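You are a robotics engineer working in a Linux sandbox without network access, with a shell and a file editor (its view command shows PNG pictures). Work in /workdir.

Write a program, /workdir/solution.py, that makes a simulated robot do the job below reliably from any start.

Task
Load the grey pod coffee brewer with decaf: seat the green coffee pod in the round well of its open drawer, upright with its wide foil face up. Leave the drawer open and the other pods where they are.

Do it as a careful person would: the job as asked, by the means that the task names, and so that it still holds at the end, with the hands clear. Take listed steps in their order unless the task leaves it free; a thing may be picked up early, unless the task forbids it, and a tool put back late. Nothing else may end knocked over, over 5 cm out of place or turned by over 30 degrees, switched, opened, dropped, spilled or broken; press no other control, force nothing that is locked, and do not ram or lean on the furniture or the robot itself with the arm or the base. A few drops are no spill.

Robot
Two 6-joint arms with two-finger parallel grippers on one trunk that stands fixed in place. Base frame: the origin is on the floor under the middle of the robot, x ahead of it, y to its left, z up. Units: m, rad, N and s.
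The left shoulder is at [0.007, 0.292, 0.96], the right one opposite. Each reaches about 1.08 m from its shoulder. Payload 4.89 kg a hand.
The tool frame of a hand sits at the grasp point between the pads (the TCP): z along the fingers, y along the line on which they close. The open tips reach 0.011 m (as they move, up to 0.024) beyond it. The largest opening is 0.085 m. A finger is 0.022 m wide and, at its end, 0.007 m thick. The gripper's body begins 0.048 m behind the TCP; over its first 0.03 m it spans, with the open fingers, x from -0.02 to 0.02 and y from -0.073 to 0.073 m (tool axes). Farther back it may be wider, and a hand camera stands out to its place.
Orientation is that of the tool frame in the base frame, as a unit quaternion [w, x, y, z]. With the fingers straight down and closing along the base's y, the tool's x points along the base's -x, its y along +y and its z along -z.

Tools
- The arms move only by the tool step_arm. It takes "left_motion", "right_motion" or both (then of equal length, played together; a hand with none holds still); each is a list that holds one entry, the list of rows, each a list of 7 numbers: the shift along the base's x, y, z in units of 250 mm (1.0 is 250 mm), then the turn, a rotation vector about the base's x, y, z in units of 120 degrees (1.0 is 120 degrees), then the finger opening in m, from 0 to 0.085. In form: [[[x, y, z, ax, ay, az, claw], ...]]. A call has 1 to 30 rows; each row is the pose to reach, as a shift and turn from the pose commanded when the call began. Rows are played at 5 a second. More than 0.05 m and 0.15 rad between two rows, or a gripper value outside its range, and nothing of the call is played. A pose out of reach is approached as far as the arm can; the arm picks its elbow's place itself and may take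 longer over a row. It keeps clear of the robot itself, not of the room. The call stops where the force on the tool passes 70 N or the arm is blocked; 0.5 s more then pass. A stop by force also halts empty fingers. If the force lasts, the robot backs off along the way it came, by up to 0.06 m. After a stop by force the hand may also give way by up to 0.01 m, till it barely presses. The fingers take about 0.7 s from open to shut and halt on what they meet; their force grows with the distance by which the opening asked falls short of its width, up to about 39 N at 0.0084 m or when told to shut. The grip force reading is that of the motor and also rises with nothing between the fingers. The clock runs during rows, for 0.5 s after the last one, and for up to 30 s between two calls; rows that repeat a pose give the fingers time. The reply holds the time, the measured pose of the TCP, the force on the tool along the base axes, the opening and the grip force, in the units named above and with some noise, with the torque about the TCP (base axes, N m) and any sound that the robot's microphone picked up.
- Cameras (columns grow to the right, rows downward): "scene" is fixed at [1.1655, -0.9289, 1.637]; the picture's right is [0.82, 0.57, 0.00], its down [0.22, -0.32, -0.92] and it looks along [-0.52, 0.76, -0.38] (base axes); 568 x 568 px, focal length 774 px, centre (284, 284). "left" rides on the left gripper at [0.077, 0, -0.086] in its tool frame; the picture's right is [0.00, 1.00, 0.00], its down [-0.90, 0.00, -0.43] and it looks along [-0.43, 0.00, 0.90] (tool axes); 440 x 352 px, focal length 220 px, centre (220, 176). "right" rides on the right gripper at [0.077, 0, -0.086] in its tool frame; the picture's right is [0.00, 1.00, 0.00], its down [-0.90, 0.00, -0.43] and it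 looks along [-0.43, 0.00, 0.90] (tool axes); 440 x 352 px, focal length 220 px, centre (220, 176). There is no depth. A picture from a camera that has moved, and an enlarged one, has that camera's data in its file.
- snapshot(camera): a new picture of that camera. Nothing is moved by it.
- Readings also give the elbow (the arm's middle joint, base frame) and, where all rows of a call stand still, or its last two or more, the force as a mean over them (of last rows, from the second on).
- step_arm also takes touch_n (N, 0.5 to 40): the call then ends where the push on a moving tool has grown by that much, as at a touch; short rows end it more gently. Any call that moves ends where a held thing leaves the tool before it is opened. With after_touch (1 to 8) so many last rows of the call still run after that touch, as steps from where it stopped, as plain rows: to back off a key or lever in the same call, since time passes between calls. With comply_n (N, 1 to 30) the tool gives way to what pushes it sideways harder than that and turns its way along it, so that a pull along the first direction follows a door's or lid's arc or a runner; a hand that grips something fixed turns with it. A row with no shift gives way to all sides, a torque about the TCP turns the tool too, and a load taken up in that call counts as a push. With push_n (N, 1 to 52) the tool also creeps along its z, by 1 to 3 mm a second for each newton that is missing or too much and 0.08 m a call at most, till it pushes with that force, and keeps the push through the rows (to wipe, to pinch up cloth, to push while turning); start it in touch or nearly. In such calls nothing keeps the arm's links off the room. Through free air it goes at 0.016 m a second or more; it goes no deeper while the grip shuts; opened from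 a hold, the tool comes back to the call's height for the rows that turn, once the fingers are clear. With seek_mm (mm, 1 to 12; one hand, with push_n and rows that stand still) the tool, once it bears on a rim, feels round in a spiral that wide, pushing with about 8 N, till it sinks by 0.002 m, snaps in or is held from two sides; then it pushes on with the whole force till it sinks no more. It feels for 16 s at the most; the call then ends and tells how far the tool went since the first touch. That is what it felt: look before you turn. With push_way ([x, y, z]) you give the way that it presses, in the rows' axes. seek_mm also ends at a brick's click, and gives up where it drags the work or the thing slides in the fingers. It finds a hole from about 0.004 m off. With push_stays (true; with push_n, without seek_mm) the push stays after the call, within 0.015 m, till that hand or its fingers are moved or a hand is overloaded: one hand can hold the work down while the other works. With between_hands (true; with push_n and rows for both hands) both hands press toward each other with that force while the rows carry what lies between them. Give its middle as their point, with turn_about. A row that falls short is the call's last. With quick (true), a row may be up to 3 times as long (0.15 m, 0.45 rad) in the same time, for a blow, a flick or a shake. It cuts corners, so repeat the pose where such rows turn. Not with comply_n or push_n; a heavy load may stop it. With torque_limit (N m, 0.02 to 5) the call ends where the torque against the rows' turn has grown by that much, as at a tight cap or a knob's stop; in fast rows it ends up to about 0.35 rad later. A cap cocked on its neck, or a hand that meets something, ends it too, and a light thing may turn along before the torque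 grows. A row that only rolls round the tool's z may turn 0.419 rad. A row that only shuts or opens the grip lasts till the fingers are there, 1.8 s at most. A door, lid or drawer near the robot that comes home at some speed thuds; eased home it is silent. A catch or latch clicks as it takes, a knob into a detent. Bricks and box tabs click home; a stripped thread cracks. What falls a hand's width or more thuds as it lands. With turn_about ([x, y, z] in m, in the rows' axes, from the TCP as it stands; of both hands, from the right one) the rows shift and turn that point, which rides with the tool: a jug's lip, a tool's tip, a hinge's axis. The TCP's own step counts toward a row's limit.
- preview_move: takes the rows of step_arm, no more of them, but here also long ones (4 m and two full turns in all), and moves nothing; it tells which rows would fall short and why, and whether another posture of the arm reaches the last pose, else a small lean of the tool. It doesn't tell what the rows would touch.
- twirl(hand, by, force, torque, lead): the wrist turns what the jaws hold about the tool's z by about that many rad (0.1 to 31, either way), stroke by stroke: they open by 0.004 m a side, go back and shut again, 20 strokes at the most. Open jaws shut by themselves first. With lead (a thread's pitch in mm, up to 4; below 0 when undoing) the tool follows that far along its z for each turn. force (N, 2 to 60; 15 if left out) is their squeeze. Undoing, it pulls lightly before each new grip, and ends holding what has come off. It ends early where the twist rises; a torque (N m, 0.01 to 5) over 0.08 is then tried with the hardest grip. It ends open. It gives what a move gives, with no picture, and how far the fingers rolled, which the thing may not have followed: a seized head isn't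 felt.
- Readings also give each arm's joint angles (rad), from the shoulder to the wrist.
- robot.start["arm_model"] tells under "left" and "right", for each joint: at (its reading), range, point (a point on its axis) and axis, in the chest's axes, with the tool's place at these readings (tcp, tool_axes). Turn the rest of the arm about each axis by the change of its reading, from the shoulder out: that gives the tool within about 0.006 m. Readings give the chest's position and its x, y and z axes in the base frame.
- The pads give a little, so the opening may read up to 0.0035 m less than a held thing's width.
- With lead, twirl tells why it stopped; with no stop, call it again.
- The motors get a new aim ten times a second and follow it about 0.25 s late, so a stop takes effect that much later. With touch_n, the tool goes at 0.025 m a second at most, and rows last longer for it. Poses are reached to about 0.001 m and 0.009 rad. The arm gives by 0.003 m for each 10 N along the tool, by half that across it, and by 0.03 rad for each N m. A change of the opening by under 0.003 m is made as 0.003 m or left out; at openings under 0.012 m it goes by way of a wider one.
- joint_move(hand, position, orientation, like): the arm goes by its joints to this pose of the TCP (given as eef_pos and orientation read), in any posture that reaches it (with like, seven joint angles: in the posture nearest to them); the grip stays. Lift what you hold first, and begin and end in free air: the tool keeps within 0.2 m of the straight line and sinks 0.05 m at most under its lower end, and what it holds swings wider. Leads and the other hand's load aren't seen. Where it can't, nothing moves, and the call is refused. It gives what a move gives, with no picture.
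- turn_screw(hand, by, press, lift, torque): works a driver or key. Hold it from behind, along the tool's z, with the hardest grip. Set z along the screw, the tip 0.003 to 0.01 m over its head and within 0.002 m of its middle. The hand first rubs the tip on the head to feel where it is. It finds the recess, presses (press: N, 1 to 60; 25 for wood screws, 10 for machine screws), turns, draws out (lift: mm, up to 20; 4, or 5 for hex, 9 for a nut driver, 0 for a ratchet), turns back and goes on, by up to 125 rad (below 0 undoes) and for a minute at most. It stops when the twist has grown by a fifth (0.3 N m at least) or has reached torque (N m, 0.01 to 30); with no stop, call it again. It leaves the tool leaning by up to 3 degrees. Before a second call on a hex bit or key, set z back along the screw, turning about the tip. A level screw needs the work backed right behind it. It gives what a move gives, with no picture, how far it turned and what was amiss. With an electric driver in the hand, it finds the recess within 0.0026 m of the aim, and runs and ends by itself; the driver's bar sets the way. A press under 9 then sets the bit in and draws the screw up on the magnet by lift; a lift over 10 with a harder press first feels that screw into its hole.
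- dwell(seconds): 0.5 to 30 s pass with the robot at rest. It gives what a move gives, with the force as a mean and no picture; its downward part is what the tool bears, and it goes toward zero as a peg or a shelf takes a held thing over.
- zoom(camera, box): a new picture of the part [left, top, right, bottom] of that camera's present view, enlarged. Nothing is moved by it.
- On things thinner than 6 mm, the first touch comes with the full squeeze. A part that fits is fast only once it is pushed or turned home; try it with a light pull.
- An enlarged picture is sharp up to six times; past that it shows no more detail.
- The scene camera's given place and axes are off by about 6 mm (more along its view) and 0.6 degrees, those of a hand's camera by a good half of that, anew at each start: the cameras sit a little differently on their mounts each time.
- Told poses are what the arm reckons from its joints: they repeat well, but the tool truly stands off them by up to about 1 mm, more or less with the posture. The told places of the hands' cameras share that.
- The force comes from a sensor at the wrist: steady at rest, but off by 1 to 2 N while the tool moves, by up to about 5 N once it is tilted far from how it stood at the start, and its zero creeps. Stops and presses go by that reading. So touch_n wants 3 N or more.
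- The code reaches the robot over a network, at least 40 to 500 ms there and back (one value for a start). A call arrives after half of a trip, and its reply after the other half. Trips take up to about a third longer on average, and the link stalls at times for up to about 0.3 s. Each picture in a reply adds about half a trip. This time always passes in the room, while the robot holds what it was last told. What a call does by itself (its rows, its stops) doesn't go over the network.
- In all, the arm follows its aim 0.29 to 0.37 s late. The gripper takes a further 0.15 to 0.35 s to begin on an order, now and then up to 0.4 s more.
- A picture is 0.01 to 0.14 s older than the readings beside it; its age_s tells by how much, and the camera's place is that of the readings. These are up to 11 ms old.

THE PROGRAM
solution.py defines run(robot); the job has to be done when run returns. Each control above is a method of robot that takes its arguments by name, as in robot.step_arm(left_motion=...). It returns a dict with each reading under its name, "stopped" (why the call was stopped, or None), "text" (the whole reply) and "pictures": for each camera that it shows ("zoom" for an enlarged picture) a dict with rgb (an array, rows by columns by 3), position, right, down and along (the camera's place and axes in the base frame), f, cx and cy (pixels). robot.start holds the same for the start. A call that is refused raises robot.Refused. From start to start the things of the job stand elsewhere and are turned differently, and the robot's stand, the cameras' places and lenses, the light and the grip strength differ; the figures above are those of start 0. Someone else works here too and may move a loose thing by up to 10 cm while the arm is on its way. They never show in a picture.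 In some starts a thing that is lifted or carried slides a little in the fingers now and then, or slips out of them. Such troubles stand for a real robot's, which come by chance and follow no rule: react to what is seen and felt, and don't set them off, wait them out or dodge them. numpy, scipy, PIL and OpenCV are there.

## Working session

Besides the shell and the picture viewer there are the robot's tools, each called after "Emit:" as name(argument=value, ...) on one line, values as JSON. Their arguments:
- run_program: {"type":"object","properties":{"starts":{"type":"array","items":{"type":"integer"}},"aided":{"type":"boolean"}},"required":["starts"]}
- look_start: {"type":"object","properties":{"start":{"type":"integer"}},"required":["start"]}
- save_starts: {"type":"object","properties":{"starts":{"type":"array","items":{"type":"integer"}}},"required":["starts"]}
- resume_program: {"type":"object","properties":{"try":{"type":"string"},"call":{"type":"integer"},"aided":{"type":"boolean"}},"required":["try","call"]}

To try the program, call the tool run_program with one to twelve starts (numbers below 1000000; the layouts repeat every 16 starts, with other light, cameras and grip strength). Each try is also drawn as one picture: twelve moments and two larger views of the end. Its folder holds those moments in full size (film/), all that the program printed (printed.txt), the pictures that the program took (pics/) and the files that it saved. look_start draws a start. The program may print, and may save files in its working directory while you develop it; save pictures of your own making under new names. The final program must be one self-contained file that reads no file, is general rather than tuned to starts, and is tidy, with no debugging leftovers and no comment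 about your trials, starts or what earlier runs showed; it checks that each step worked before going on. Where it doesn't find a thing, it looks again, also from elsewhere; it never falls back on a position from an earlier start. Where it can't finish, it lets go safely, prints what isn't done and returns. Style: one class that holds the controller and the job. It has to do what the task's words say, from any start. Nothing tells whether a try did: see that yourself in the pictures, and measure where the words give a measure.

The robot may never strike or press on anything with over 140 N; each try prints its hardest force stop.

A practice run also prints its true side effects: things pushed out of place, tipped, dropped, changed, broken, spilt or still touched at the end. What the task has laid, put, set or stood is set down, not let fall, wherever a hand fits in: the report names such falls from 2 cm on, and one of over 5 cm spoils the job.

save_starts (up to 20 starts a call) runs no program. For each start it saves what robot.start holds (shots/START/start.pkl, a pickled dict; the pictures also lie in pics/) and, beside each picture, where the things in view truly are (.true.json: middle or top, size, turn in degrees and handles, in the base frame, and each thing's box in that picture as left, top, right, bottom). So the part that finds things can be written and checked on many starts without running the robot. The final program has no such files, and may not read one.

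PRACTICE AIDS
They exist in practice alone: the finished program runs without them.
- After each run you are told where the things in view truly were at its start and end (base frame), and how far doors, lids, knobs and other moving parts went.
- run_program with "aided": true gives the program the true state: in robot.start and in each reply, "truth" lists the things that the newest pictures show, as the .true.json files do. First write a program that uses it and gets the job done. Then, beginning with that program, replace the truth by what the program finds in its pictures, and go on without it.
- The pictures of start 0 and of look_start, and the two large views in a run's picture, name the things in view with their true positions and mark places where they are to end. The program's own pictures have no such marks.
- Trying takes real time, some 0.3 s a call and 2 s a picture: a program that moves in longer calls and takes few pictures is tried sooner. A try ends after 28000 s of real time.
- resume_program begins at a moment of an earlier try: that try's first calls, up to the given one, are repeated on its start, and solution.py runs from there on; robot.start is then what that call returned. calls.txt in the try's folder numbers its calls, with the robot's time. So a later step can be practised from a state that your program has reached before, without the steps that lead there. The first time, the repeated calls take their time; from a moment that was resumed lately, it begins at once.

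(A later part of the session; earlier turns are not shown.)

```bash
cd /workdir; wc -l dev/main.py; sed -n 1,330p dev/main.py
```

```text
914 dev/main.py
"""Seat the green coffee pod, foil up, in the open drawer of the brewer.

The brewer and the pod are found by fitting their outlines to the pictures. The
pod is taken by its rim with the hand leaning back, so that the wrist keeps
clear of what hangs over the brewer, and is lowered into the well till it
touches. Poses are 4 x 4 frames in the base frame; lengths are in metres.
"""
from functools import partial

import cv2
import numpy as np
from scipy import ndimage
from scipy.optimize import least_squares
from scipy.spatial.transform import Rotation

UP = np.array([0.0, 0.0, 1.0])
SIDES = {"left": 1, "right": -1}
OTHER = {"left": "right", "right": "left"}

# The brewer as rounded boxes (low corner, high corner, radius). Its origin is
# the middle of the well's floor, and x points the way that the drawer opens.
BREWER = np.array([
    [48, -35, -3.5, 56, 35, 48, 2.5],         # front plate of the drawer
    [-31, -33, -3, 48, 33, 23.5, 1],          # tray of the drawer
    [-304, -60, -18, -37.5, 60, 62.5, 4],     # head
    [-147, -60, -262, -25, 60, -225, 12],     # drip tray
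    [-327, -59.5, -262, -143, 59.5, 0, 21],   # column
    [56, -26, 15, 82, 26, 27, 5],             # handle
    [-262, 60, -262, -158, 172, -50, 10],     # water tank
]) / 1000
PLATE, TRAY, HEAD = BREWER[:3]
EDGE_SPACING = (0.006, 0.012, 0.016, 0.018, 0.03)  # for the parts that have clear edges

# The pod's origin is its middle, and z points to the foil.
POD_HALF, POD_FOOT, POD_NECK, POD_RIM = 0.0205, 0.017, 0.021, 0.023
UPRIGHT, LYING, OVERTURNED = np.radians([0, 82, 180])  # its axis at rest, from straight up

CAMERA = np.array([0.077, 0.0, -0.086])               # in the tool's axes
SIGHT = np.array([-np.sin(0.24), 0.0, np.cos(0.24)])  # a line of sight that clears the fingers
JOINTS = [0, 1, 3, 4, 5, 6]
SHOULDER_REACH = 0.168                                # farther ahead, its housing may meet the counter
OPEN, SQUEEZE = 0.066, 0.0065
DEEP, SHALLOW = -0.003, 0.007                         # from the TCP to the held rim, along the fingers
TRAVEL, CARRY, CREEP = 0.035, 0.025, 0.008            # per row
LIFT = 0.065
SEAT_LEANS = np.radians([35, 42, 48])
HEADINGS = np.radians(np.arange(-180, 180, 15))
CIRCLE = np.array([[np.cos(a), np.sin(a)] for a in np.linspace(0, 2 * np.pi, 48, endpoint=False)])
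MAP_CORNER, MAP_CELL, MAP_SHAPE = np.array([0.1, -0.9]), 0.005, (220, 360)


# Geometry

def unit(v):
    return v / np.linalg.norm(v, axis=-1, keepdims=True)


def grid(*steps):
    return np.stack(np.meshgrid(*steps, indexing="ij"), -1).reshape(-1, len(steps))


def heading_of(v):
    return np.arctan2(v[..., 1], v[..., 0])


def turn(vectors):
    vectors = np.asarray(vectors, float)
    return Rotation.from_rotvec(vectors.reshape(-1, 3)).as_matrix().reshape(*vectors.shape, 3)


def turn_between(a, b):
    """The rotation vectors that take the axes of the frames a to those of b."""
    change = b[..., :3, :3] @ np.swapaxes(a[..., :3, :3], -1, -2)
    return Rotation.from_matrix(change.reshape(-1, 3, 3)).as_rotvec().reshape(change.shape[:-1])


def apart(a, b):
    """The distance and the angle between frames."""
    return (np.linalg.norm(b[..., :3, 3] - a[..., :3, 3], axis=-1),
            np.linalg.norm(turn_between(a, b), axis=-1))


def leaning(heading, angle):
    """Axes whose z leans from straight up by the angle, toward the heading."""
    return turn(np.multiply.outer(heading, UP)) @ turn(np.multiply.outer(angle, [0, 1, 0]))


def tool_axes(heading, tilt):
    """Axes of a hand whose fingers lean from straight down toward the heading."""
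    return leaning(heading, np.pi - tilt)


def frame(origin, axes):
    frames = np.zeros(np.broadcast_shapes(np.shape(origin)[:-1], axes.shape[:-2]) + (4, 4))
    frames[..., :3, :3], frames[..., :3, 3], frames[..., 3, 3] = axes, origin, 1
    return frames


def shifted(frames, shift):
    return frame(frames[..., :3, 3] + shift, frames[..., :3, :3])


def backed(frames, distance):
    return shifted(frames, -distance * frames[..., :3, 2])


def to_world(frames, points):
    return points @ np.swapaxes(frames[..., :3, :3], -1, -2) + frames[..., None, :3, 3]


def to_local(pose, points):
    return (points - pose[:3, 3]) @ pose[:3, :3]


def between(a, b, count, long_way=False):
    """So many even steps from the frames a to the frames b, the last of them b."""
    spin = turn_between(a, b)
    if long_way:
        spin = spin - 2 * np.pi * unit(spin + 1e-9 * UP)
    shares = np.arange(1, count + 1) / count
    return frame(a[..., :3, 3] + np.multiply.outer(shares, b[..., :3, 3] - a[..., :3, 3]),
                 turn(np.multiply.outer(shares, spin)) @ a[..., :3, :3])


def ring(radius, height):
    return np.c_[radius * CIRCLE, np.full(len(CIRCLE), height)]


# Pictures

def make_view(picture, mount):
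    axes = np.array([picture["right"], picture["down"], picture["along"]], float).T
    smooth = cv2.GaussianBlur(picture["rgb"].astype(np.float32), (0, 0), 0.9)
    return dict(rgb=smooth, log=np.log(smooth + 25), axes=axes, f=picture["f"],
                eye=picture["position"] + axes @ mount,
                middle=np.array([picture["cx"], picture["cy"]]) - 0.5,
                size=np.array(smooth.shape[1::-1]))


def depth(view, points):
    return np.maximum((points - view["eye"]) @ view["axes"][:, 2], 1e-3)


def project(view, points):
    across = (points - view["eye"]) @ view["axes"][:, :2]
    return view["middle"] + view["f"] * across / depth(view, points)[..., None]


def in_frame(view, pixels):
    return ((pixels > 3) & (pixels < view["size"] - 3)).all(-1)


def sample(image, pixels):
    """The image's values at pixels that come as rows by columns by 2."""
    return cv2.remap(image, pixels.astype(np.float32), None, cv2.INTER_LINEAR,
                     borderMode=cv2.BORDER_REPLICATE)


def mount_error(view, tool, opening):
    """How far a hand's camera sits off its told place, from the light sides of the pads."""
    x, y0, y1, z0, z1 = 0.011, 0.0012, 0.0067, -0.0265, 0.0085
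    rim = [(y, z, way, 0) for z in np.linspace(z0 + 0.002, z1 - 0.004, 8)
           for y, way in ((y0, 1), (y1, -1))]
    rim += [(y, z, 0, way) for y in np.linspace(y0 + 0.0015, y1 - 0.0015, 4)
            for z, way in ((z0, 1), (z1, -1))]
    points = np.array([[x, s * (opening / 2 + y), z] for y, z, _, _ in rim for s in (-1, 1)])
    inward = np.array([[0, s * dy, dz] for _, _, dy, dz in rim for s in (-1, 1)])
    grey, best = view["log"].mean(2), np.zeros(3)
    for step, count, gap in ((0.001, 13, 0.0009), (0.0002, 7, 0.0005)):
        tries = best + step * grid(*[np.arange(-count, count + 1)] * 3)
        tools = shifted(tool, -tries @ view["axes"].T)
        inner, outer = (sample(grey, project(view, to_world(tools, points + g * inward)))
                        for g in (gap, -gap))
        score = np.tanh((inner - outer) / 0.5).mean(1)
        best = tries[score.argmax()]
    return best if score.max() > 0.3 else np.zeros(3)


def find_edges(view, pixels, normals, span, reach):
    """How far along each normal the likeliest colour edge lies, and how strong it is."""
    steps = np.arange(-np.ceil(reach.max()) - 2, np.ceil(reach.max()) + 3)
    lines = pixels[:, None] + normals[:, None] * steps[:, None]
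    profile = sum(sample(view["log"], lines + k * span[:, None]) for k in np.linspace(-1, 1, 5)) / 5
    slope = np.linalg.norm(profile[:, 2:] - profile[:, :-2], axis=2) / 2
    before, here, after, steps = slope[:, :-2], slope[:, 1:-1], slope[:, 2:], steps[2:-2]
    strength = here * ((here >= after) & (here > before))
    offset = steps + 0.5 * (before - after) / np.minimum(before - 2 * here + after, -1e-9)
    likely = np.sqrt(strength) * np.exp(-(steps / reach[:, None]) ** 2)
    best = np.arange(len(pixels)), likely.argmax(1)
    return np.where(strength[best] > 0, offset[best], 0), strength[best]


def match_outline(view, outline, pose, reach):
    """Per point of an outline: how it moves with the pose, its gap to an edge, trust and noise."""
    eye = to_local(pose, view["eye"])
    points, tangents = outline(eye)
    seen = in_frame(view, project(view, to_world(pose, points)))
    if not seen.any():
        return np.zeros((0, 9))
    points, tangents = points[seen], tangents[seen]
    normals = unit(np.cross(tangents, eye - points))
    pixels = project(view, to_world(pose, points))
    span = project(view, to_world(pose, points + tangents)) - pixels
    across = normals @ pose[:3, :3].T @ view["axes"][:, :2]
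    scale = view["f"] / depth(view, to_world(pose, points)) / np.linalg.norm(across, axis=1)
    offset, strength = find_edges(view, pixels, unit(across), span, np.minimum(reach * scale + 1, 30))
    return np.c_[normals, np.cross(points, normals), offset / scale,
                 np.clip((strength - 0.008) / 0.03, 0, 1), np.maximum(reach / 3, 0.7 / scale)]


def fit_outline(views, outline, pose, doubt, reaches):
    """Move a model till its outline lies on the edges in the views.

    The doubt tells how far it may shift along and turn about its own axes.
    Gives the share of the outline that was found, and the new pose.
    """
    moved, prior = np.zeros(6), np.asarray(doubt) ** -2.0
    for reach in reaches:
        matches = np.concatenate([match_outline(view, outline, pose, reach) for view in views])
        if len(matches) < 30:
            return 0.0, pose
        rows, (gaps, trust, noise), step = matches[:, :6], matches[:, 6:].T, np.zeros(6)
        for _ in range(6):
            found = trust / (1 + ((gaps - rows @ step) / noise) ** 2)
            weighted = rows.T * found / (2 * noise) ** 2
            step = np.linalg.solve(weighted @ rows + np.diag(prior), weighted @ gaps - prior * moved)
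        pose, moved = pose @ frame(step[:3], turn(step[3:])), moved + step
    return found.mean(), pose


def best_first(fits):
    return sorted(fits, key=lambda fit: -fit[0])


# The brewer and the counter

def brewer_edges():
    """Points along the brewer's edges: the part, the point, its tangent and its outward sides."""
    found = []
    for part, (box, spacing) in enumerate(zip(BREWER, EDGE_SPACING)):
        middle, half = (box[:3] + box[3:6]) / 2, (box[3:6] - box[:3]) / 2 - box[6]
        for k, along in enumerate(np.eye(3)):
            count = int(2 * half[k] / spacing + 0.3)
            for t, a, b in grid(np.arange(count) + 0.5, [-1, 1], [-1, 1]):
                sides = np.roll([0, a, b], k)
                point = middle + half * (sides + along * (2 * t / count - 1))
                found.append([part, *point, *along, *sides])
    found = np.array(found)
    return found[:, 0].astype(int), found[:, 1:4], found[:, 4:7], found[:, 7:]


BREWER_EDGES = brewer_edges()


def brewer_outline(eye):
    """Points and short tangents on the contours of the brewer's parts, as seen from the eye."""
    part, core, along, sides = BREWER_EDGES
    normals = unit(np.cross(along, eye - core))
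    normals *= np.sign((normals * sides).sum(1, keepdims=True))
    contour = (normals * sides).min(1) > -1e-9
    part, points, along = part[contour], (core + BREWER[part, 6:] * normals)[contour], along[contour]
    inset, sight = 0.3 * BREWER[:, None, 6:], eye - points + 1e-9
    a = (BREWER[:, None, :3] + inset - points) / sight
    b = (BREWER[:, None, 3:6] - inset - points) / sight
    hidden = np.maximum(np.minimum(a, b).max(-1), 0) < np.maximum(a, b).min(-1)
    hidden[part, np.arange(len(part))] = False
    return points[~hidden.any(0)], 0.003 * along[~hidden.any(0)]


def brewer_distance(brewer, points):
    local = to_local(brewer, points)[..., None, :]
    past = np.maximum(BREWER[:, :3] - local, local - BREWER[:, 3:6]) + BREWER[:, 6:]
    return (np.linalg.norm(np.maximum(past, 0), axis=-1) - BREWER[:, 6]).min(-1)


def light_spots(views):
    """The places within reach that look lightest and greyest in all of the views."""
    steps = np.arange(0.35, 1.05, 0.01), np.arange(-0.7, 0.7, 0.01), np.arange(0.95, 1.45, 0.01)
    points, score = grid(*steps).reshape(*map(len, steps), 3), 0
    for view in views:
        pale = 2 * view["log"].min(2) - view["log"].max(2)
        pale = cv2.GaussianBlur(pale, (0, 0), 7) - 0.5 * cv2.GaussianBlur(pale, (0, 0), 25)
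        pixels = project(view, points.reshape(-1, len(steps[2]), 3))
        score = score + np.where(in_frame(view, pixels), sample(pale, pixels), -np.inf)
    score = score.reshape(points.shape[:3])
    peaks = (score == ndimage.maximum_filter(score, 5)) & np.isfinite(score)
    return points[peaks][np.argsort(-score[peaks])[:10]]


def find_brewer(views):
    """Try each light spot as the drawer's front plate; gives the best fit."""
    fits = [(0.0, frame(spot, leaning(heading_of(-spot) + angle, 0))
             @ frame(-(PLATE[:3] + PLATE[3:6]) / 2, np.eye(3)))
            for spot in light_spots(views) for angle in np.radians(np.arange(-84, 85, 14))]
    doubt = [0.015] * 3 + [1e-5, 1e-5, 0.15]
    for keep, reaches in ((20, (0.015, 0.012)), (5, (0.012, 0.008, 0.008, 0.005)), (1, (0.005, 0.003, 0.003))):
        fits = best_first(fit_outline(views, brewer_outline, pose, doubt, reaches) for _, pose in fits)[:keep]
    return fits[0] if fits else (0.0, None)


def map_counter(views, height, middle):
    """Each cell's distance from all that isn't bare counter, and the heading of the room's lines.

    The counter's colour is taken from around the given middle. The green pod counts as bare.
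    """
    cells = grid(*map(np.arange, MAP_SHAPE)).reshape(*MAP_SHAPE, 2) * MAP_CELL + MAP_CORNER
    near = np.linalg.norm(cells - middle[:2], axis=2) < 0.2
    bare, lines = np.zeros(MAP_SHAPE, bool), 0j
    for view in views:
        pixels = project(view, np.dstack([cells, np.full(MAP_SHAPE, height)]))
        seen = in_frame(view, pixels) & (pixels[..., 1] < 0.57 * view["size"][1])  # not the fingers
        if not (seen & near).any():
            continue
        rgb = sample(view["rgb"], pixels)
        colour, ground = np.log(rgb + 25), np.log(cv2.medianBlur(rgb.astype(np.uint8), 35) + 25.0)
        drift, mark = ground - np.median(colour[seen & near], axis=0), colour - ground
        counter = (abs(drift.mean(2)) < 0.6) & (drift.std(2) < 0.12)
        plain = (abs(mark.mean(2)) < 0.16) & (mark.std(2) < 0.035)
        bare |= seen & (counter & plain | ndimage.binary_dilation(is_green(rgb), iterations=2))
        grey = cv2.GaussianBlur(colour.mean(2), (0, 0), 1.5)
        slope = cv2.Scharr(grey, -1, 0, 1) + 1j * cv2.Scharr(grey, -1, 1, 0)
        lines += (np.exp(4j * np.angle(slope)) * np.minimum(abs(slope), 1))[seen].sum()
    return ndimage.distance_transform_edt(ndimage.binary_closing(bare)) * MAP_CELL, np.angle(lines) / 4


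# The pod

def pod_outline(eye, sunk):
    """Points and short tangents on the contours of the pod, less so much of its lower end."""
    flare = (POD_NECK - POD_FOOT) / (2 * POD_HALF)
```

```bash
cd /workdir; sed -n 330,640p dev/main.py
```

```text
    flare = (POD_NECK - POD_FOOT) / (2 * POD_HALF)
    grazing = np.clip((POD_FOOT + flare * (eye[2] + POD_HALF)) / np.hypot(*eye[:2]), -1, 1)
    around = np.cross(UP, ring(1, 0))
    foot = (CIRCLE @ unit(eye[:2]) > grazing) != (eye[2] < -POD_HALF)
    points, tangents = ring(POD_FOOT, -POD_HALF)[foot], around[foot]
    for side in (-1, 1) if abs(grazing) < 1 else ():
        outward = turn(side * np.arccos(grazing) * UP) @ unit(eye * [1, 1, 0])
        flank = np.tile(UP + flare * outward, (12, 1))
        heights = np.linspace(0.1, 1.8, 12)[:, None] * POD_HALF
        points = np.r_[points, POD_FOOT * outward - POD_HALF * UP + heights * flank]
        tangents = np.r_[tangents, flank]
    at_foil = points + (eye - points) * (POD_HALF - points[:, 2:]) / (eye[2] - points[:, 2:])
    seen = (eye[2] < POD_HALF) | (np.hypot(*at_foil[:, :2].T) > POD_RIM)
    seen &= points[:, 2] >= sunk - POD_HALF
    return np.r_[points[seen], ring(POD_RIM, POD_HALF)], 0.001 * np.r_[tangents[seen], around]


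POD_HULL = np.r_[ring(POD_FOOT, -POD_HALF), ring(POD_RIM, POD_HALF)]


def is_green(rgb):
    red, green, blue = cv2.split(rgb)
    return (green - np.maximum(red, 0.85 * blue)) / (green + 20) > 0.17


def green_patches(view):
    """The convex hulls of the green patches in a view, the largest first."""
    _, labels, stats, _ = cv2.connectedComponentsWithStats(is_green(view["rgb"]).astype(np.uint8))
    areas = stats[:, cv2.CC_STAT_AREA]
    return [cv2.convexHull(cv2.findNonZero((labels == k).astype(np.uint8)))[:, 0].astype(float)
            for k in 1 + np.argsort(-areas[1:])[:6] if areas[k] > 25]


def patch_at(view, centre):
    """The largest green patch that may be a pod at about this place, or None."""
    reach = 0.05 * view["f"] / depth(view, centre)
    return next((hull for hull in green_patches(view)
                 if np.linalg.norm(hull.mean(0) - project(view, centre)) < reach), None)


def fit_patches(views, hulls, pose, doubt):
    """How well the pod can be made to cover these green patches, and its pose then.

    Glare and fingers hide parts of it, so green that is missing counts less than green outside.
    """
    def misfit(x, noise):
        points = to_world(pose @ frame(x[:3], turn(x[3:])), POD_HULL)
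        past = np.concatenate([((hull @ CIRCLE.T).max(0) - (project(view, points) @ CIRCLE.T).max(0))
                               * depth(view, pose[:3, 3]) / view["f"] for view, hull in zip(views, hulls)])
        return np.r_[np.sqrt(np.log1p((past / noise) ** 2)) * np.where(past < 0, -0.5, 1), x / doubt]

    x = np.zeros(6)
    for noise in (0.004, 0.001):
        fit = least_squares(misfit, x, x_scale=[0.001] * 3 + [0.05] * 3, args=(noise,), max_nfev=15)
        x = fit.x
    return -fit.cost, pose @ frame(x[:3], turn(x[3:]))


def fit_pod(views, guesses, shift, lean, sunk=0.0):
    """The pod's pose, within about this shift and lean of one of the guesses, or None."""
    hulls = [patch_at(view, guesses[0][:3, 3]) for view in views]
    if any(hull is None for hull in hulls):
        return None
    doubt = np.array([shift] * 3 + [lean, lean, 1e-3])
    rough = best_first(fit_patches(views, hulls, guess, doubt) for guess in guesses)[:3]
    nearer = unit(views[-1]["eye"] - guesses[0][:3, 3])  # glare makes a patch look small, so far
    starts = guesses[:1] + [shifted(pose, k * nearer) for _, pose in rough for k in (0, 0.004, 0.008)]
    reaches = (0.003, 0.003, 0.002, 0.0015, 0.001, 0.001)
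    outline = partial(pod_outline, sunk=sunk)
    share, pose = best_first(fit_outline(views, outline, start, doubt, reaches) for start in starts)[0]
    return pose if share > 0.5 else None


def at_rest(pod, heading):
    """The pod's frame with its y level, and its axis as it stands or lies if it's near to that."""
    axis = pod[:3, 2]
    lean = np.arccos(np.clip(axis[2], -1, 1))
    lean = next((rest for rest in (UPRIGHT, LYING, OVERTURNED) if abs(lean - rest) < 0.2), lean)
    return frame(pod[:3, 3], leaning(heading if lean in (UPRIGHT, OVERTURNED) else heading_of(axis), lean))


def pod_grasps():
    """Ways to hold the pod: the hand's frames in the pod's, the widths held and what each costs.

    A deep hold on the rim is the secure one. The others serve to turn a fallen pod.
    """
    rim, body, straight, across = POD_HALF * UP, -0.008 * UP, np.eye(3), turn(np.pi / 2 * UP)
    kinds = [(rim, lean, straight, DEEP, 0.045, 3.5) for lean in SEAT_LEANS]
    for sign in (1, -1):
        kinds += [(rim, sign * lean, straight, SHALLOW, 0.045, np.interp(lean, [1.0, 1.4], [4, 7]))
                  for lean in np.radians([20, 35, 42, 50, 65, 82, 100, 115, 130])]
        kinds += [(body, sign * lean, straight, 0.003, 0.040, 7.5) for lean in np.radians([128, 135])]
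        kinds += [(0 * UP, sign * np.pi / 2, across, back, 0.041, cost) for back, cost in ((0.013, 8), (0.027, 9))]
    holds = [backed(frame(aim, tool_axes(HEADINGS, lean) @ roll), back) for aim, lean, roll, back, _, _ in kinds]
    return (np.concatenate(holds), *np.repeat([kind[4:] for kind in kinds], len(HEADINGS), axis=0).T)


# The arm

def hand_spheres(opening):
    """The hand and wrist as spheres (x, y, z, radius) in the tool's axes."""
    tip, pad = 0.024 - 0.013 * (opening / 0.085) ** 2.6, opening / 2 + 0.0035
    side = [(x, pad, tip - z, 0.004) for x in (-0.0075, 0.0075) for z in (0.004, 0.018, 0.033)]
    side += [(0, pad + 0.008, tip - 0.045, 0.013), (0, 0.03 + 0.27 * opening, -0.063, 0.021),
             (0, 0.018, -0.068, 0.023), (0.05, 0.008, -0.096, 0.019), (0.078, 0.008, -0.096, 0.019)]
    middle = [(-0.036, 0, -0.1, 0.024), (0, 0, -0.11, 0.044)]
    middle += [(0, 0, -z, 0.055) for z in (0.15, 0.19, 0.23, 0.27)]
    return np.r_[side, np.multiply(side, [1, -1, 1, 1]), middle]


def arm_chain(model, chest, angles):
    """The points and axes of the joints, and the tool's frame, at these joint angles."""
    link, points, axes = np.broadcast_to(chest, angles.shape[:-1] + (4, 4)), [], []
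    for k, joint in enumerate(JOINTS):
        point, axis = np.array(model["point"][joint]), unit(np.array(model["axis"][joint]))
        points.append(link[..., :3, :3] @ point + link[..., :3, 3])
        axes.append(link[..., :3, :3] @ axis)
        spin = turn(np.multiply.outer(angles[..., k] - model["at"][joint], axis))
        link = link @ frame(point - spin @ point, spin)
    return np.stack(points, -2), np.stack(axes, -2), link @ frame(model["tcp"], np.array(model["tool_axes"]).T)


def arm_follow(model, chest, angles, routes):
    """The joint angles along routes (steps by routes by 4 by 4), starting from these angles."""
    angles, found = np.tile(angles, (routes.shape[1], 1)), []
    for goals in routes:
        for _ in range(3):
            points, axes, tools = arm_chain(model, chest, angles)
            error = np.c_[goals[:, :3, 3] - tools[:, :3, 3], 0.3 * turn_between(tools, goals)]
            effect = np.concatenate([np.cross(axes, tools[:, None, :3, 3] - points), 0.3 * axes], 2)
            step = np.linalg.solve(effect @ effect.transpose(0, 2, 1) + 1e-5 * np.eye(6), effect @ error[..., None])
            angles = angles + np.clip(step[..., 0], -0.4, 0.4)
        found.append(angles)
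    return np.array(found)


class PodLoader:
    """Moves the arms, and loads the brewer with them."""

    def __init__(self, robot):
        self.robot = robot
        self.state = robot.start
        self.models = robot.start["arm_model"]
        self.chest = frame(robot.start["chest position"], np.array(robot.start["chest axes"]).T)
        self.height = min(self.tool(hand)[2, 3] for hand in SIDES)  # where the hands wait
        self.hand = "right"
        self.opening = OPEN
        self.mounts = {"scene": np.zeros(3)}
        self.brewer = None   # its frame
        self.counter = None  # its height
        self.inward = None   # the level direction toward the wall behind the brewer
        self.free = None     # map of the free room on the counter
        self.pod = None      # where the green pod was last seen
        self.grip = None     # its frame in the tool's axes while it's held
        self.failed = []     # poses that the hand didn't get to

    # Reading and moving

    def tool(self, hand=None):
        hand = hand or self.hand
        w, x, y, z = self.state[f"{hand}_orientation"]
        return frame(self.state[f"{hand}_eef_pos"], Rotation.from_quat([x, y, z, w]).as_matrix())

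    def look(self, camera=None):
        camera = camera or self.hand
        return make_view(self.robot.snapshot(camera=camera)["pictures"][camera], self.mounts[camera])

    def holding(self):
        return self.grip is not None and self.state[f"{self.hand}_width"] > self.opening + 0.0015

    def step(self, rows, hand, **options):
        """Play rows of shifts and turns; tells whether they ran without a stop."""
        motion = [[*map(float, row), float(self.opening)] for row in rows]
        try:
            self.state = self.robot.step_arm(**{f"{hand}_motion": [motion]}, **options)
        except self.robot.Refused as refusal:
            print(f"A move was refused: {refusal}")
            return False
        return not self.state["stopped"]

    def set_fingers(self, opening):
        self.opening = opening
        self.step(np.zeros((2, 6)), self.hand)

    def move(self, stops, pace, hand=None, **options):
        """Go straight from pose to pose; tells whether the hand got to the last one."""
        hand = hand or self.hand
        poses = self.tool(hand)[None]
        for stop in stops:
            distance, angle = apart(poses[-1], stop)
            if distance > 0.001 or angle > 0.005:
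                poses = np.r_[poses, between(poses[-1], stop, int(max(distance, angle / 3.4) / pace) + 1)]
        held = self.holding()
        for k in range(1, len(poses), 25):
            here, part = self.tool(hand), poses[k:k + 25]
            rows = np.c_[(part[:, :3, 3] - here[:3, 3]) / 0.25, turn_between(here, part) / np.radians(120)]
            ran = self.step(rows, hand, **options)
            distance, angle = apart(self.tool(hand), part[-1])
            if not ran or distance > 0.006 or angle > 0.04:
                if not options and self.holding() == held:
                    self.failed.append(stops[-1])
                return False
        return True

    # Planning

    def behind_drawer(self, points):
        """How far points lie nearer to the wall than the front of the brewer's head."""
        return (points - to_world(self.brewer, np.array([HEAD[3], 0, 0]))) @ self.inward

    def free_around(self, points):
        cells = np.clip((points[..., :2] - MAP_CORNER) / MAP_CELL + 0.5, 0, np.subtract(MAP_SHAPE, 1)).astype(int)
        return self.free[cells[..., 0], cells[..., 1]]

    def judge(self, poses, angles, spheres, floor):
        """The strain of standing so (infinite if the arm can't), and the room to each obstacle."""
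        model = self.models[self.hand]
        joints, _, tools = arm_chain(model, self.chest, angles)
        forearm = [joints[..., 2, :] + k * (joints[..., 3, :] - joints[..., 2, :]) for k in (0, 0.3, 0.6, 0.85, 1)]
        links = np.stack([*forearm, joints[..., 4, :], joints[..., 5, :]], -2)
        points = np.concatenate([to_world(poses, spheres[:, :3]), links], -2)
        radii = np.r_[spheres[:, 3], np.full(links.shape[-2], 0.06)]
        height, behind = points[..., 2] - self.counter, self.behind_drawer(points)
        overhead = np.maximum(-behind, self.brewer[2, 3] + HEAD[5] + 0.015 - points[..., 2])
        mast = np.linalg.norm(points[..., :2] - self.chest[:2, 3], axis=-1) - 0.07
        off = points - self.tool(OTHER[self.hand])[:3, 3]
        other = np.linalg.norm(np.minimum(off, [np.inf, np.inf, 0]), axis=-1) - 0.07
        room = np.array([height - floor, brewer_distance(self.brewer, points), overhead, mast, other]) - radii

        crowding = np.maximum(radii + 0.02 - self.free_around(points), 0) * (height - radii < 0.05)
        elbow, (low, high) = angles[..., 2], np.array(model["range"])[JOINTS].T
        strain = (60 * crowding.max(-1) + 30 * np.maximum(behind + radii, 0).max(-1)
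                  + 3 * np.maximum(0.7 - elbow, 0) + 8 * np.maximum(elbow - 2.3, 0))
        reached = (apart(tools, poses)[0] < 0.002) & (elbow > 0.36)
        reached &= ((angles > low + 0.05) & (angles < high - 0.05)).all(-1)
        reached &= joints[..., 1, 0] - self.chest[0, 3] < SHOULDER_REACH
        return np.where(reached, strain, np.inf), room.min(-1)

    def costs(self, stops, spheres, floor=0.0, margin=0.002):
        """For each choice of poses in turn (stops by choices by 4 by 4), how bad it is to go there."""
        model = self.models[self.hand]
        home = np.array(model["at"])[JOINTS]
        lead = between(arm_chain(model, self.chest, home)[2], stops[0], 8)
        angles = arm_follow(model, self.chest, home, np.r_[lead, stops])[len(lead):]
        angles[..., 5] = (angles[..., 5] + np.pi) % (2 * np.pi) - np.pi
        strain, room = self.judge(np.array(stops), angles, spheres, floor)
        cost = np.where(room.min(0) > margin, strain, np.inf).max(0)
        for pose, stop in ((pose, stop) for pose in self.failed for stop in stops):
            distance, angle = apart(pose, stop)
            cost = cost + 2 * ((distance < 0.05) & (angle < 0.3))
        return cost

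    def route_to(self, goal):
        """The stops of the easiest clear way to a pose, or None."""
        here, spheres = self.tool(), hand_spheres(self.opening)
        if self.holding():
            spheres = np.r_[spheres, [[*self.grip[:3, 3], POD_RIM + 0.003]]]
        open_air = to_world(self.brewer, np.array([0.22, 0, 0.1]))[0]
        ends = [np.array([end, shifted(end, 0.1 * UP), shifted(end, -0.1 * self.inward), backed(end, 0.1),
                          frame(open_air, end[:3, :3])]) for end in (here, goal)]
        first, last = np.repeat(ends[0], len(ends[1]), axis=0), np.tile(ends[1], (len(ends[0]), 1, 1))
        halfway = np.concatenate([between(first, last, 2, long_way)[0] for long_way in (False, True)])
        stops = np.array(np.broadcast_arrays(here, np.r_[first, first], halfway, np.r_[last, last], goal))
        poses = np.concatenate([stops[:1]] + [between(a, b, 8) for a, b in zip(stops, stops[1:])])
        now = np.array(self.state[f"{self.hand}_joint angles"])[JOINTS]
        angles = arm_follow(self.models[self.hand], self.chest, now, poses)
        strain, room = self.judge(poses, angles, spheres, 0.038)
        distance, angle = apart(stops[:-1], stops[1:])
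        cost = distance.sum(0) + 0.15 * angle.sum(0) + 0.1 * strain[1:].mean(0)
        cost += 40 * (np.maximum(0.008 - room[0], 0) + np.maximum(0.025 - room[1:].min(0), 0)).mean(0)
        cost[(room.min(1) < np.minimum(0.004, room[:, 0] - 0.001)).any(0)] = np.inf
        return stops[1:, cost.argmin()] if np.isfinite(cost.min()) else None

    def go(self, goals, costs=(0,)):
        """Go to the cheapest goal that has a clear way; gives its index, or None on failure."""
        for k in np.argsort(costs)[:20]:
            route = self.route_to(goals[k]) if np.isfinite(costs[k]) else None
            if route is not None:
                return k if self.move(route, TRAVEL) else None
        return None

    def park(self):
        self.go([frame([0.28, 0.38 * SIDES[self.hand], self.height], tool_axes(0, 0))])

    def change_hands(self):
        self.park()
        self.hand = OTHER[self.hand]

    def view_of(self, target, tilt, distance, earlier=()):
        """A picture of the target from about this tilt and from elsewhere than before, or None."""
        headings, tilts = grid(heading_of(self.inward) + HEADINGS, np.radians([10, 25, 40, 50])).T
        axes = tool_axes(headings, tilts)
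        sight = axes @ SIGHT
        poses = frame(target - distance * sight - axes @ CAMERA, axes)
        line = target - np.linspace(0.05, distance, 12)[:, None, None] * sight
        cost = self.costs([poses], hand_spheres(self.opening), 2 * POD_HALF, 0.015)
        cost += 2 * abs(tilts - tilt) + 0.3 * apart(self.tool(), poses)[1] - 0.5 * sight @ self.inward
        cost += 150 * np.maximum(0.03 - brewer_distance(self.brewer, line).min(0), 0)
        for view in earlier:
            cost += 3 * (sight @ unit(target - view["eye"]) > np.cos(0.35))
        return None if self.go(poses, cost) is None else self.look()

    def placings(self, grip, spot, ledge, headings, tilts, rest):
        """Poses of the hand that put the pod down on a spot so that it rests so, and their costs.

        They lie a little past the touch, unless the fingertips would then meet the ledge.
        """
        hands, spheres = frame(0 * UP, tool_axes(*grid(headings, tilts).T)), hand_spheres(2 * POD_RIM)
        askew = abs(np.arccos(np.clip((hands @ grip)[:, 2, 2], -1, 1)) - rest)
        near = askew <= max(askew.min(), 0.25)
        hands, askew, pods = hands[near], askew[near], hands[near] @ grip
```

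```bash
cd /workdir; sed -n 640,960p dev/main.py; cat dev/stress4.py; cat dev/tail.py
```

```text
        hands, askew, pods = hands[near], askew[near], hands[near] @ grip
        poses = shifted(hands, spot - np.c_[pods[:, :2, 3], to_world(pods, POD_HULL)[..., 2].min(1)])
        tips = (to_world(poses, spheres[:, :3])[..., 2] - spheres[:, 3]).min(1)
        gap = np.maximum(ledge + 0.001 - tips, -0.004)
        poses = shifted(poses, np.outer(gap, UP))
        cost = self.costs([shifted(poses, 0.06 * UP), shifted(poses, 0.008 * UP), backed(poses, 0.07)], spheres)
        return poses, np.where((askew <= 0.25) & (gap < 0.015), cost + 12 * askew, np.inf)

    def before_drawer(self, poses):
        """Where the hand rises to on its way to these poses in the drawer."""
        return shifted(poses, 0.15 * self.brewer[:3, 0] + 0.06 * UP)

    def seat_poses(self, grip):
        """Poses of the hand that stand the pod in the well, and their costs."""
        seat, out = self.brewer[:3, 3], self.brewer[:3, 0]
        headings, tilts = heading_of(-out) + np.radians(np.arange(-15, 16, 5)), np.radians(np.arange(26, 53))
        poses, cost = self.placings(grip, seat, seat[2] + TRAY[5], headings, tilts, UPRIGHT)
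        cost += self.costs([self.before_drawer(poses)], hand_spheres(2 * POD_RIM))
        return poses, cost + 3 * abs(poses[:, :3, 1] @ out)

    def seat_costs(self):
        """For each lean of a deep hold, how hard it is to seat the pod so."""
        holds = backed(frame(POD_HALF * UP, tool_axes(0, SEAT_LEANS)), DEEP)
        costs = [self.seat_poses(np.linalg.inv(hold))[1].min() for hold in holds]
        return costs + 3 * (SEAT_LEANS - SEAT_LEANS[0])

    def reach_costs(self, grasps):
        """How hard it is to come to each of these grasps and to lift the pod from there."""
        coming = self.costs([backed(grasps, 0.09), backed(grasps, 0.04), grasps], hand_spheres(OPEN))
        leaving = self.costs([grasps, shifted(grasps, LIFT * UP)], hand_spheres(2 * POD_RIM))
        return np.maximum(coming, leaving) - grasps[:, :3, 2] @ self.inward

    def grasp_costs(self):
        """For each way to hold the pod where it is, how hard it is to take it so and to go on."""
        holds, _, cost = pod_grasps()
        direct = np.repeat(self.seat_costs(), len(HEADINGS))
        cost[:len(direct)] = np.minimum(direct, cost[:len(direct)])
        return cost + self.reach_costs(self.pod @ holds)

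    def handy_spot(self):
        """A spot of open counter before the brewer that the hand gets to from many sides."""
        spots = to_world(self.brewer, grid(np.arange(0.1, 0.4, 0.03), np.arange(-0.2, 0.3, 0.03), [0]))
        spots[:, 2] = self.counter
        room = np.minimum(self.free_around(spots), 0.13)
        spots = spots[room > room.max() - 0.02]
        hands = frame(spots[:, None] + 2 * POD_HALF * UP, tool_axes(HEADINGS[::3], SEAT_LEANS[1]))
        effort = np.minimum(self.reach_costs(hands.reshape(-1, 4, 4)), 3).reshape(len(spots), -1).mean(1)
        return spots[(effort + 2 * np.linalg.norm(spots - self.tool()[:3, 3], axis=1)).argmin()]

    # Finding

    def glimpse(self, views):
        """Roughly where the pod is, from a green patch of its size in the well or on the counter."""
        for view in views:
            for hull in green_patches(view):
                ray = view["axes"] @ np.r_[((hull.min(0) + hull.max(0)) / 2 - view["middle"]) / view["f"], 1]
                for floor, reach in ((self.brewer[2, 3], 0.05), (self.counter, 0.9)):
                    distance = (floor + POD_HALF - view["eye"][2]) / min(ray[2], -1e-3)
                    centre = view["eye"] + distance * ray
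                    size = np.ptp(hull @ CIRCLE.T, axis=0).mean() * distance / view["f"]
                    if 0.025 < size < 0.075 and np.linalg.norm(centre - self.brewer[:3, 3]) < reach:
                        return centre
        return None

    def survey(self):
        """Find the brewer and map the counter, choose the hand and put the other one aside."""
        pictures, views = self.robot.start["pictures"], []
        for hand in SIDES:
            told = make_view(pictures[hand], np.zeros(3))
            self.mounts[hand] = mount_error(told, self.tool(hand), self.state[f"{hand}_width"])
            views.append(make_view(pictures[hand], self.mounts[hand]))
        self.opening, fits = 0.085, []
        for heading, tilt, spread in ((0, 0.6, 0.2), (0.4, 0.7, 0.17), (-0.4, 0.7, 0.17), (0, 0.45, 0.28)):
            for hand, side in SIDES.items():
                self.move([frame([0.36, side * spread, self.height], tool_axes(heading, tilt))], TRAVEL, hand)
                views.append(self.look(hand))
            fits.append(find_brewer(views[-2:]))
            if fits[-1][0] > 0.5:
                break
        share, brewer = best_first(fits)[0]
        if share < 0.4:
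            raise RuntimeError("the brewer was not found")
        self.brewer = brewer
        seat, out = self.brewer[:3, 3], self.brewer[:3, 0]
        self.counter = seat[2] + BREWER[:, 2].min()
        self.free, lines = map_counter(views, self.counter, seat + 0.15 * out)
        walls = leaning(lines + np.arange(4) * np.pi / 2, 0)[:, :, 0]
        self.inward = walls[(walls @ out).argmin()]

        centre = self.glimpse(views[::-1] + [self.look("scene")])
        self.pod = frame(seat + 0.2 * out - (seat[2] - self.counter) * UP if centre is None else centre, np.eye(3))
        self.hand = "left" if self.pod[1, 3] < seat[1] else "right"
        self.change_hands()
        self.opening = OPEN

    def measure_pod(self, centre):
        """The pod's pose, from two close pictures that agree, or None."""
        views = []
        for tilt in (0.15, 0.7):
            view = self.view_of(centre, tilt, 0.25, views)
            centre = None if view is None else self.glimpse([view])
            if centre is None:
                return None
            views.append(view)
        if np.linalg.norm(centre - self.brewer[:3, 3]) < 0.05:
            pod = fit_pod(views, [shifted(self.brewer, POD_HALF * UP)], 0.005, 0.1, TRAY[5])
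            if pod is not None and self.in_seat(pod):
                return pod
        rests = [(0, UPRIGHT), (0, OVERTURNED)] + [(heading, LYING) for heading in HEADINGS[::4]]
        return fit_pod(views, [frame(centre, leaning(*rest)) for rest in rests], 0.03, 0.5)

    def find_pod(self):
        """Look for the pod from here, then from all over the counter and with either hand."""
        around = to_world(self.brewer, np.c_[[0.2, 0.15, 0.1, 0.3, 0.0], [0, 0.3, -0.2, 0.5, 0.2], [0] * 5])
        around[:, 2] = self.counter
        for _ in SIDES:
            for target in [None, None, self.pod[:3, 3], *around, self.brewer[:3, 3]]:
                view = self.look() if target is None else self.view_of(target, 0.3, 0.4)
                centre = self.glimpse(([] if view is None else [view]) + [self.look("scene")])
                pod = None if centre is None else self.measure_pod(centre)
                if pod is not None:
                    self.pod = at_rest(pod, heading_of(self.inward))
                    lowest = to_world(self.pod, POD_HULL)[:, 2].min()
                    self.counter = lowest if abs(lowest - self.counter) < 0.01 else self.counter
                    return
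            self.change_hands()
        raise RuntimeError("it was not found")

    def in_seat(self, pod, leeway=0.006):
        offset = to_local(self.brewer, pod[:3, 3]) - POD_HALF * UP
        return abs(offset[:2]).max() < 0.011 and abs(offset[2]) < leeway and pod[2, 2] > np.cos(0.25)

    def check_grip(self, view):
        """See how the pod sits in the fingers now; tells whether it was seen there."""
        pod = fit_pod([view], [self.tool() @ self.grip], 0.006, 0.15)
        if pod is not None:
            self.pod, self.grip = pod, np.linalg.inv(self.tool()) @ pod
        return pod is not None

    # The job

    def let_go(self):
        self.set_fingers(OPEN)
        self.grip = None
        self.move([backed(self.tool(), 0.07)], CARRY)

    def choose_hand(self):
        """Change hands if the other one gets on much better with the pod; gives its grasp costs."""
        working, costs = self.hand, {}
        for self.hand in (OTHER[working], working):
            costs[self.hand] = self.grasp_costs()
        if costs[OTHER[working]].min() + 2 < costs[working].min():
            self.change_hands()
        return costs[self.hand]

    def pick_up(self):
        """Take the pod, if possible in a way that lets it be seated; back off if it moves."""
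        holds, widths, _ = pod_grasps()
        grasps, cost = self.pod @ holds, self.choose_hand()
        cost += 0.2 * apart(self.tool(), grasps)[1]
        k = self.go(backed(grasps, 0.09), cost)
        if k is None:
            print("The hand found no way to the pod.")
            return
        for ahead, leeway in ((0.045, 0.012), (0.0, 0.005), (None, 0.004)):
            pod = fit_pod([self.look()], [self.pod], 0.008, 0.02)
            if pod is None or apart(pod, self.pod)[0] > leeway:
                print("The pod is not where it was.")
                return self.let_go()
            self.pod = shifted(self.pod, pod[:3, 3] - self.pod[:3, 3])
            if ahead is not None and not self.move([backed(self.pod @ holds[k], ahead)], CREEP, touch_n=6):
                print("The hand was stopped on its way to the pod.")
                self.failed.append(grasps[k])
                return self.let_go()
        self.grip = np.linalg.inv(self.tool()) @ self.pod
        self.set_fingers(widths[k] - SQUEEZE)
        gripped = self.holding() and self.check_grip(self.look())
        if not gripped or np.linalg.norm((self.grip @ holds[k])[:3, 3]) > 0.006:
            print("The pod is not well between the fingers.")
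            return self.let_go()
        self.move([shifted(self.tool(), LIFT * UP)], CARRY)

    def lower(self, pose):
        """Lower the pod to this pose of the hand, or till it touches; tells whether it is down."""
        self.move([pose], CREEP, touch_n=4)
        return self.holding() and self.tool()[2, 3] < pose[2, 3] + 0.009

    def seat_pose(self):
        """The best pose for seating the pod as it is held now, or None."""
        poses, cost = self.seat_poses(self.grip)
        cost += np.minimum(3 * apart(self.tool(), poses)[1], 0.5)
        return poses[cost.argmin()] if np.isfinite(cost.min()) else None

    def seat_pod(self):
        """Carry the pod to the drawer and stand it in the well, if it's held securely for that."""
        self.check_grip(self.look())
        pose = self.seat_pose()
        if pose is None or to_world(self.grip, POD_HALF * UP)[0, 2] > SHALLOW - 0.003:
            return
        front = self.before_drawer(pose)
        self.go([shifted(front, (self.tool()[2, 3] - front[2, 3]) * UP)])
        if not self.holding() or self.go([front]) is None:
            return
        for height, pace in ((0.06, CARRY), (0.025, CREEP)):
            if not self.move([shifted(pose, height * UP)], pace):
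                return
            view = self.look()
            self.check_grip(view)
            share, brewer = fit_outline([view], brewer_outline, self.brewer, [0.004] * 3 + [1e-5, 1e-5, 0.02],
                                        (0.005, 0.004, 0.003, 0.002, 0.0015, 0.001))
            self.brewer = brewer if share > 0.35 else self.brewer
            pose = self.seat_pose()
            if pose is None:
                return
        if self.lower(pose):
            self.check_grip(self.look())
            if self.in_seat(self.tool() @ self.grip, 0.017):
                return self.let_go()
        if self.holding():
            print("The pod did not go down into the well.")
            self.move([shifted(self.tool(), 0.06 * UP)], CREEP)

    def put_aside(self):
        """Put the pod down on open counter: upright, or else lying so that it can be taken well."""
        self.check_grip(self.look())
        spot, tilts = self.handy_spot(), np.radians(np.arange(-64, 65, 4))
        for rest in (UPRIGHT, LYING):
            poses, cost = self.placings(self.grip, spot, self.counter, HEADINGS, tilts, rest)
            cost += 0.3 * apart(self.tool(), poses)[1]
            if rest == LYING:
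                from_foil = tool_axes(heading_of(-(poses @ self.grip)[:, :3, 2]), SEAT_LEANS[0])
                cost += np.minimum(self.reach_costs(frame(spot + 2 * POD_HALF * UP, from_foil)), 6)
            k = self.go(shifted(poses, LIFT * UP), cost)
            if k is not None and self.lower(poses[k]):
                self.pod = self.tool() @ self.grip
                return self.let_go()
            if not self.holding():
                return

    def load(self):
        self.survey()
        for _ in range(40):
            self.find_pod()
            if self.in_seat(self.pod):
                print("The green pod stands in the well, foil up.")
                return
            self.pick_up()
            for carry in (self.seat_pod, self.seat_pod, self.put_aside, self.put_aside):
                if self.holding():
                    carry()
            if self.holding():
                raise RuntimeError("no place was found to put the pod")
            if self.grip is not None:
                print("The pod slipped out of the fingers.")
                self.pod = frame([*self.tool()[:2, 3], self.counter], np.eye(3))
                self.grip, self.opening = None, OPEN
                self.state = self.robot.dwell(seconds=1.0)
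        raise RuntimeError("it did not get into the well")

    def withdraw(self):
        """Set down whatever is still held, and take the hand out of the way."""
        if self.holding():
            self.lower(shifted(self.tool(), (self.counter - self.tool()[2, 3]) * UP))
            self.let_go()
        if self.brewer is not None:
            self.park()


def run(robot):
    loader = PodLoader(robot)
    try:
        loader.load()
    except RuntimeError as trouble:
        print(f"The green pod is not seated: {trouble}.")
    loader.withdraw()

def run(robot):
    s = PodLoader(robot); s.survey()
    globals()['print'] = lambda *a: dbg('PRINT', *a)
    rng = np.random.default_rng(int(abs(robot.start['left_eef_pos'][1]) * 1e4))
    if LEFT(s):
        s.change_hands(); s.choose_hand = s.grasp_costs
    low = s.lower; drops = [0, True]
    def lower(pose):
        if pose[2, 3] < 1.15 or not drops[1]: return low(pose)
        off = np.array([rng.uniform(-0.003, 0.022), rng.uniform(-0.016, 0.016), rng.uniform(0.035, 0.065)])
        s.move([shifted(pose, 0.06 * UP), shifted(pose, s.brewer[:3, :3] @ off)], CARRY)
        s.set_fingers(0.06); drops[0] += 1; drops[1] = False; dbg('RES', '\nDROP', (off * 1e3).round()); s.opening = OPEN
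        return False
    s.lower = lower
    try:
        for k in range(16):
            s.find_pod()
            loc = np.linalg.inv(s.brewer) @ s.pod
            dbg('RES', 'at', (loc[:3, 3] * 1e3).round(), (loc[:3, 2]).round(1))
            if s.in_seat(s.pod): dbg('RES', 'SEATED'); drops[1] = True
            s.pick_up()
            for carry in (s.seat_pod, s.seat_pod, s.put_aside, s.put_aside):
                if s.holding(): carry()
            if s.holding(): raise RuntimeError('no place')
            if s.grip is not None:
                s.grip, s.opening = None, OPEN; s.state = robot.dwell(seconds=1.0)
    except RuntimeError as e: dbg('RES', e)
    s.withdraw()
LEFT = lambda s: s.brewer[0, 3] > 0.66 and s.brewer[1, 3] < 0.09


import time as _time, builtins as _b
_log = open('log.txt', 'w')
np.set_printoptions(precision=3, suppress=True, linewidth=200)
_L = []
def dbg(*a):
    _b.print(f"[{_L[0].state['t']:.1f} cpu {_time.process_time():.1f}]" if _L else '', *a, file=_log, flush=True)
def print(*a):
    _b.print(*a); dbg('PRINT', *a)
def _pose(p):
    if p is None: return 'None'
    z = p[:3, 2]
    return f"{p[:3,3]} z:(hd {np.degrees(heading_of(z)):.0f} pol {np.degrees(np.arccos(np.clip(z[2],-1,1))):.0f}) xz {p[2,0]:.2f}"
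def _truth(r):
    for t in r.get('truth', []):
        if t['name'] == 'coffee pod' and t['yaw'] != 180.0: return f"TRUE {t['centre']} tilt {t['tilt']}"
    return ''
def _wrap():
    g = globals(); P = PodLoader
    fo, fp, fb = g['fit_outline'], g['fit_pod'], g['find_brewer']; shares = []
    def fit_outline(v, o, p, d, r):
        s = fo(v, o, p, d, r); shares.append(s[0])
        if o is brewer_outline and len(v) == 1: dbg('  brewer refit', round(s[0], 2), s[1][:3, 3], round(np.degrees(heading_of(-s[1][:3, 0])), 1))
        return s
    def fit_pod(v, gs, s, l, *a):
        shares.clear(); p = fp(v, gs, s, l, *a); dbg('  fit_pod', len(v), _pose(p), np.round(max(shares or [0]), 2), _L[1]); return p
    def find_brewer(v):
        s = fb(v); dbg('brewer', round(s[0], 2), s[1][:3, 3], round(np.degrees(heading_of(-s[1][:3, 0])), 1)); return s
    g.update(fit_outline=fit_outline, fit_pod=fit_pod, find_brewer=find_brewer)
    st, ini, rt = P.step, P.__init__, P.route_to
    def init(s, robot): ini(s, robot); _L[:] = [s, '', 0]
    def step(s, rows, hand, **o):
        ok = st(s, rows, hand, **o); r = s.state
        extra = [l for l in r['text'].split('\n') if not l.startswith(('left_', 'right_', 'chest', 't:', 'right joints', 'left joints'))]
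        dbg('  step', hand[0], len(rows), _pose(s.tool(hand)), 'w', r[hand + '_width'], 'g', r[hand + '_grip_force'], 'q', np.round(np.array(r[hand + '_joint angles'])[JOINTS], 1), ' '.join(extra)[:160]); return ok
    def look(s, camera=None):
        camera = camera or s.hand; r = s.robot.snapshot(camera=camera); _L[2] += 1; _L[1] = f"pic {_L[2]} " + _truth(r)
        return make_view(r['pictures'][camera], s.mounts[camera])
    def route_to(s, goal):
        r = rt(s, goal)
        if r is None: dbg('  no route', _pose(goal))
        return r
    P.__init__, P.step, P.look, P.route_to = init, step, look, route_to
    for n in ('find_pod', 'pick_up', 'seat_pod', 'put_aside', 'let_go', 'measure_pod', 'change_hands'):
        def w(s, *a, _f=getattr(P, n), _n=n):
            if _n == 'change_hands': import pickle; pickle.dump((s.free, s.inward), open('map.pkl', 'wb'))
            dbg(_n, *a, *((s.hand, s.inward, s.counter) if _n == 'find_pod' else ())); return _f(s, *a)
        setattr(P, n, w)
_wrap()
```

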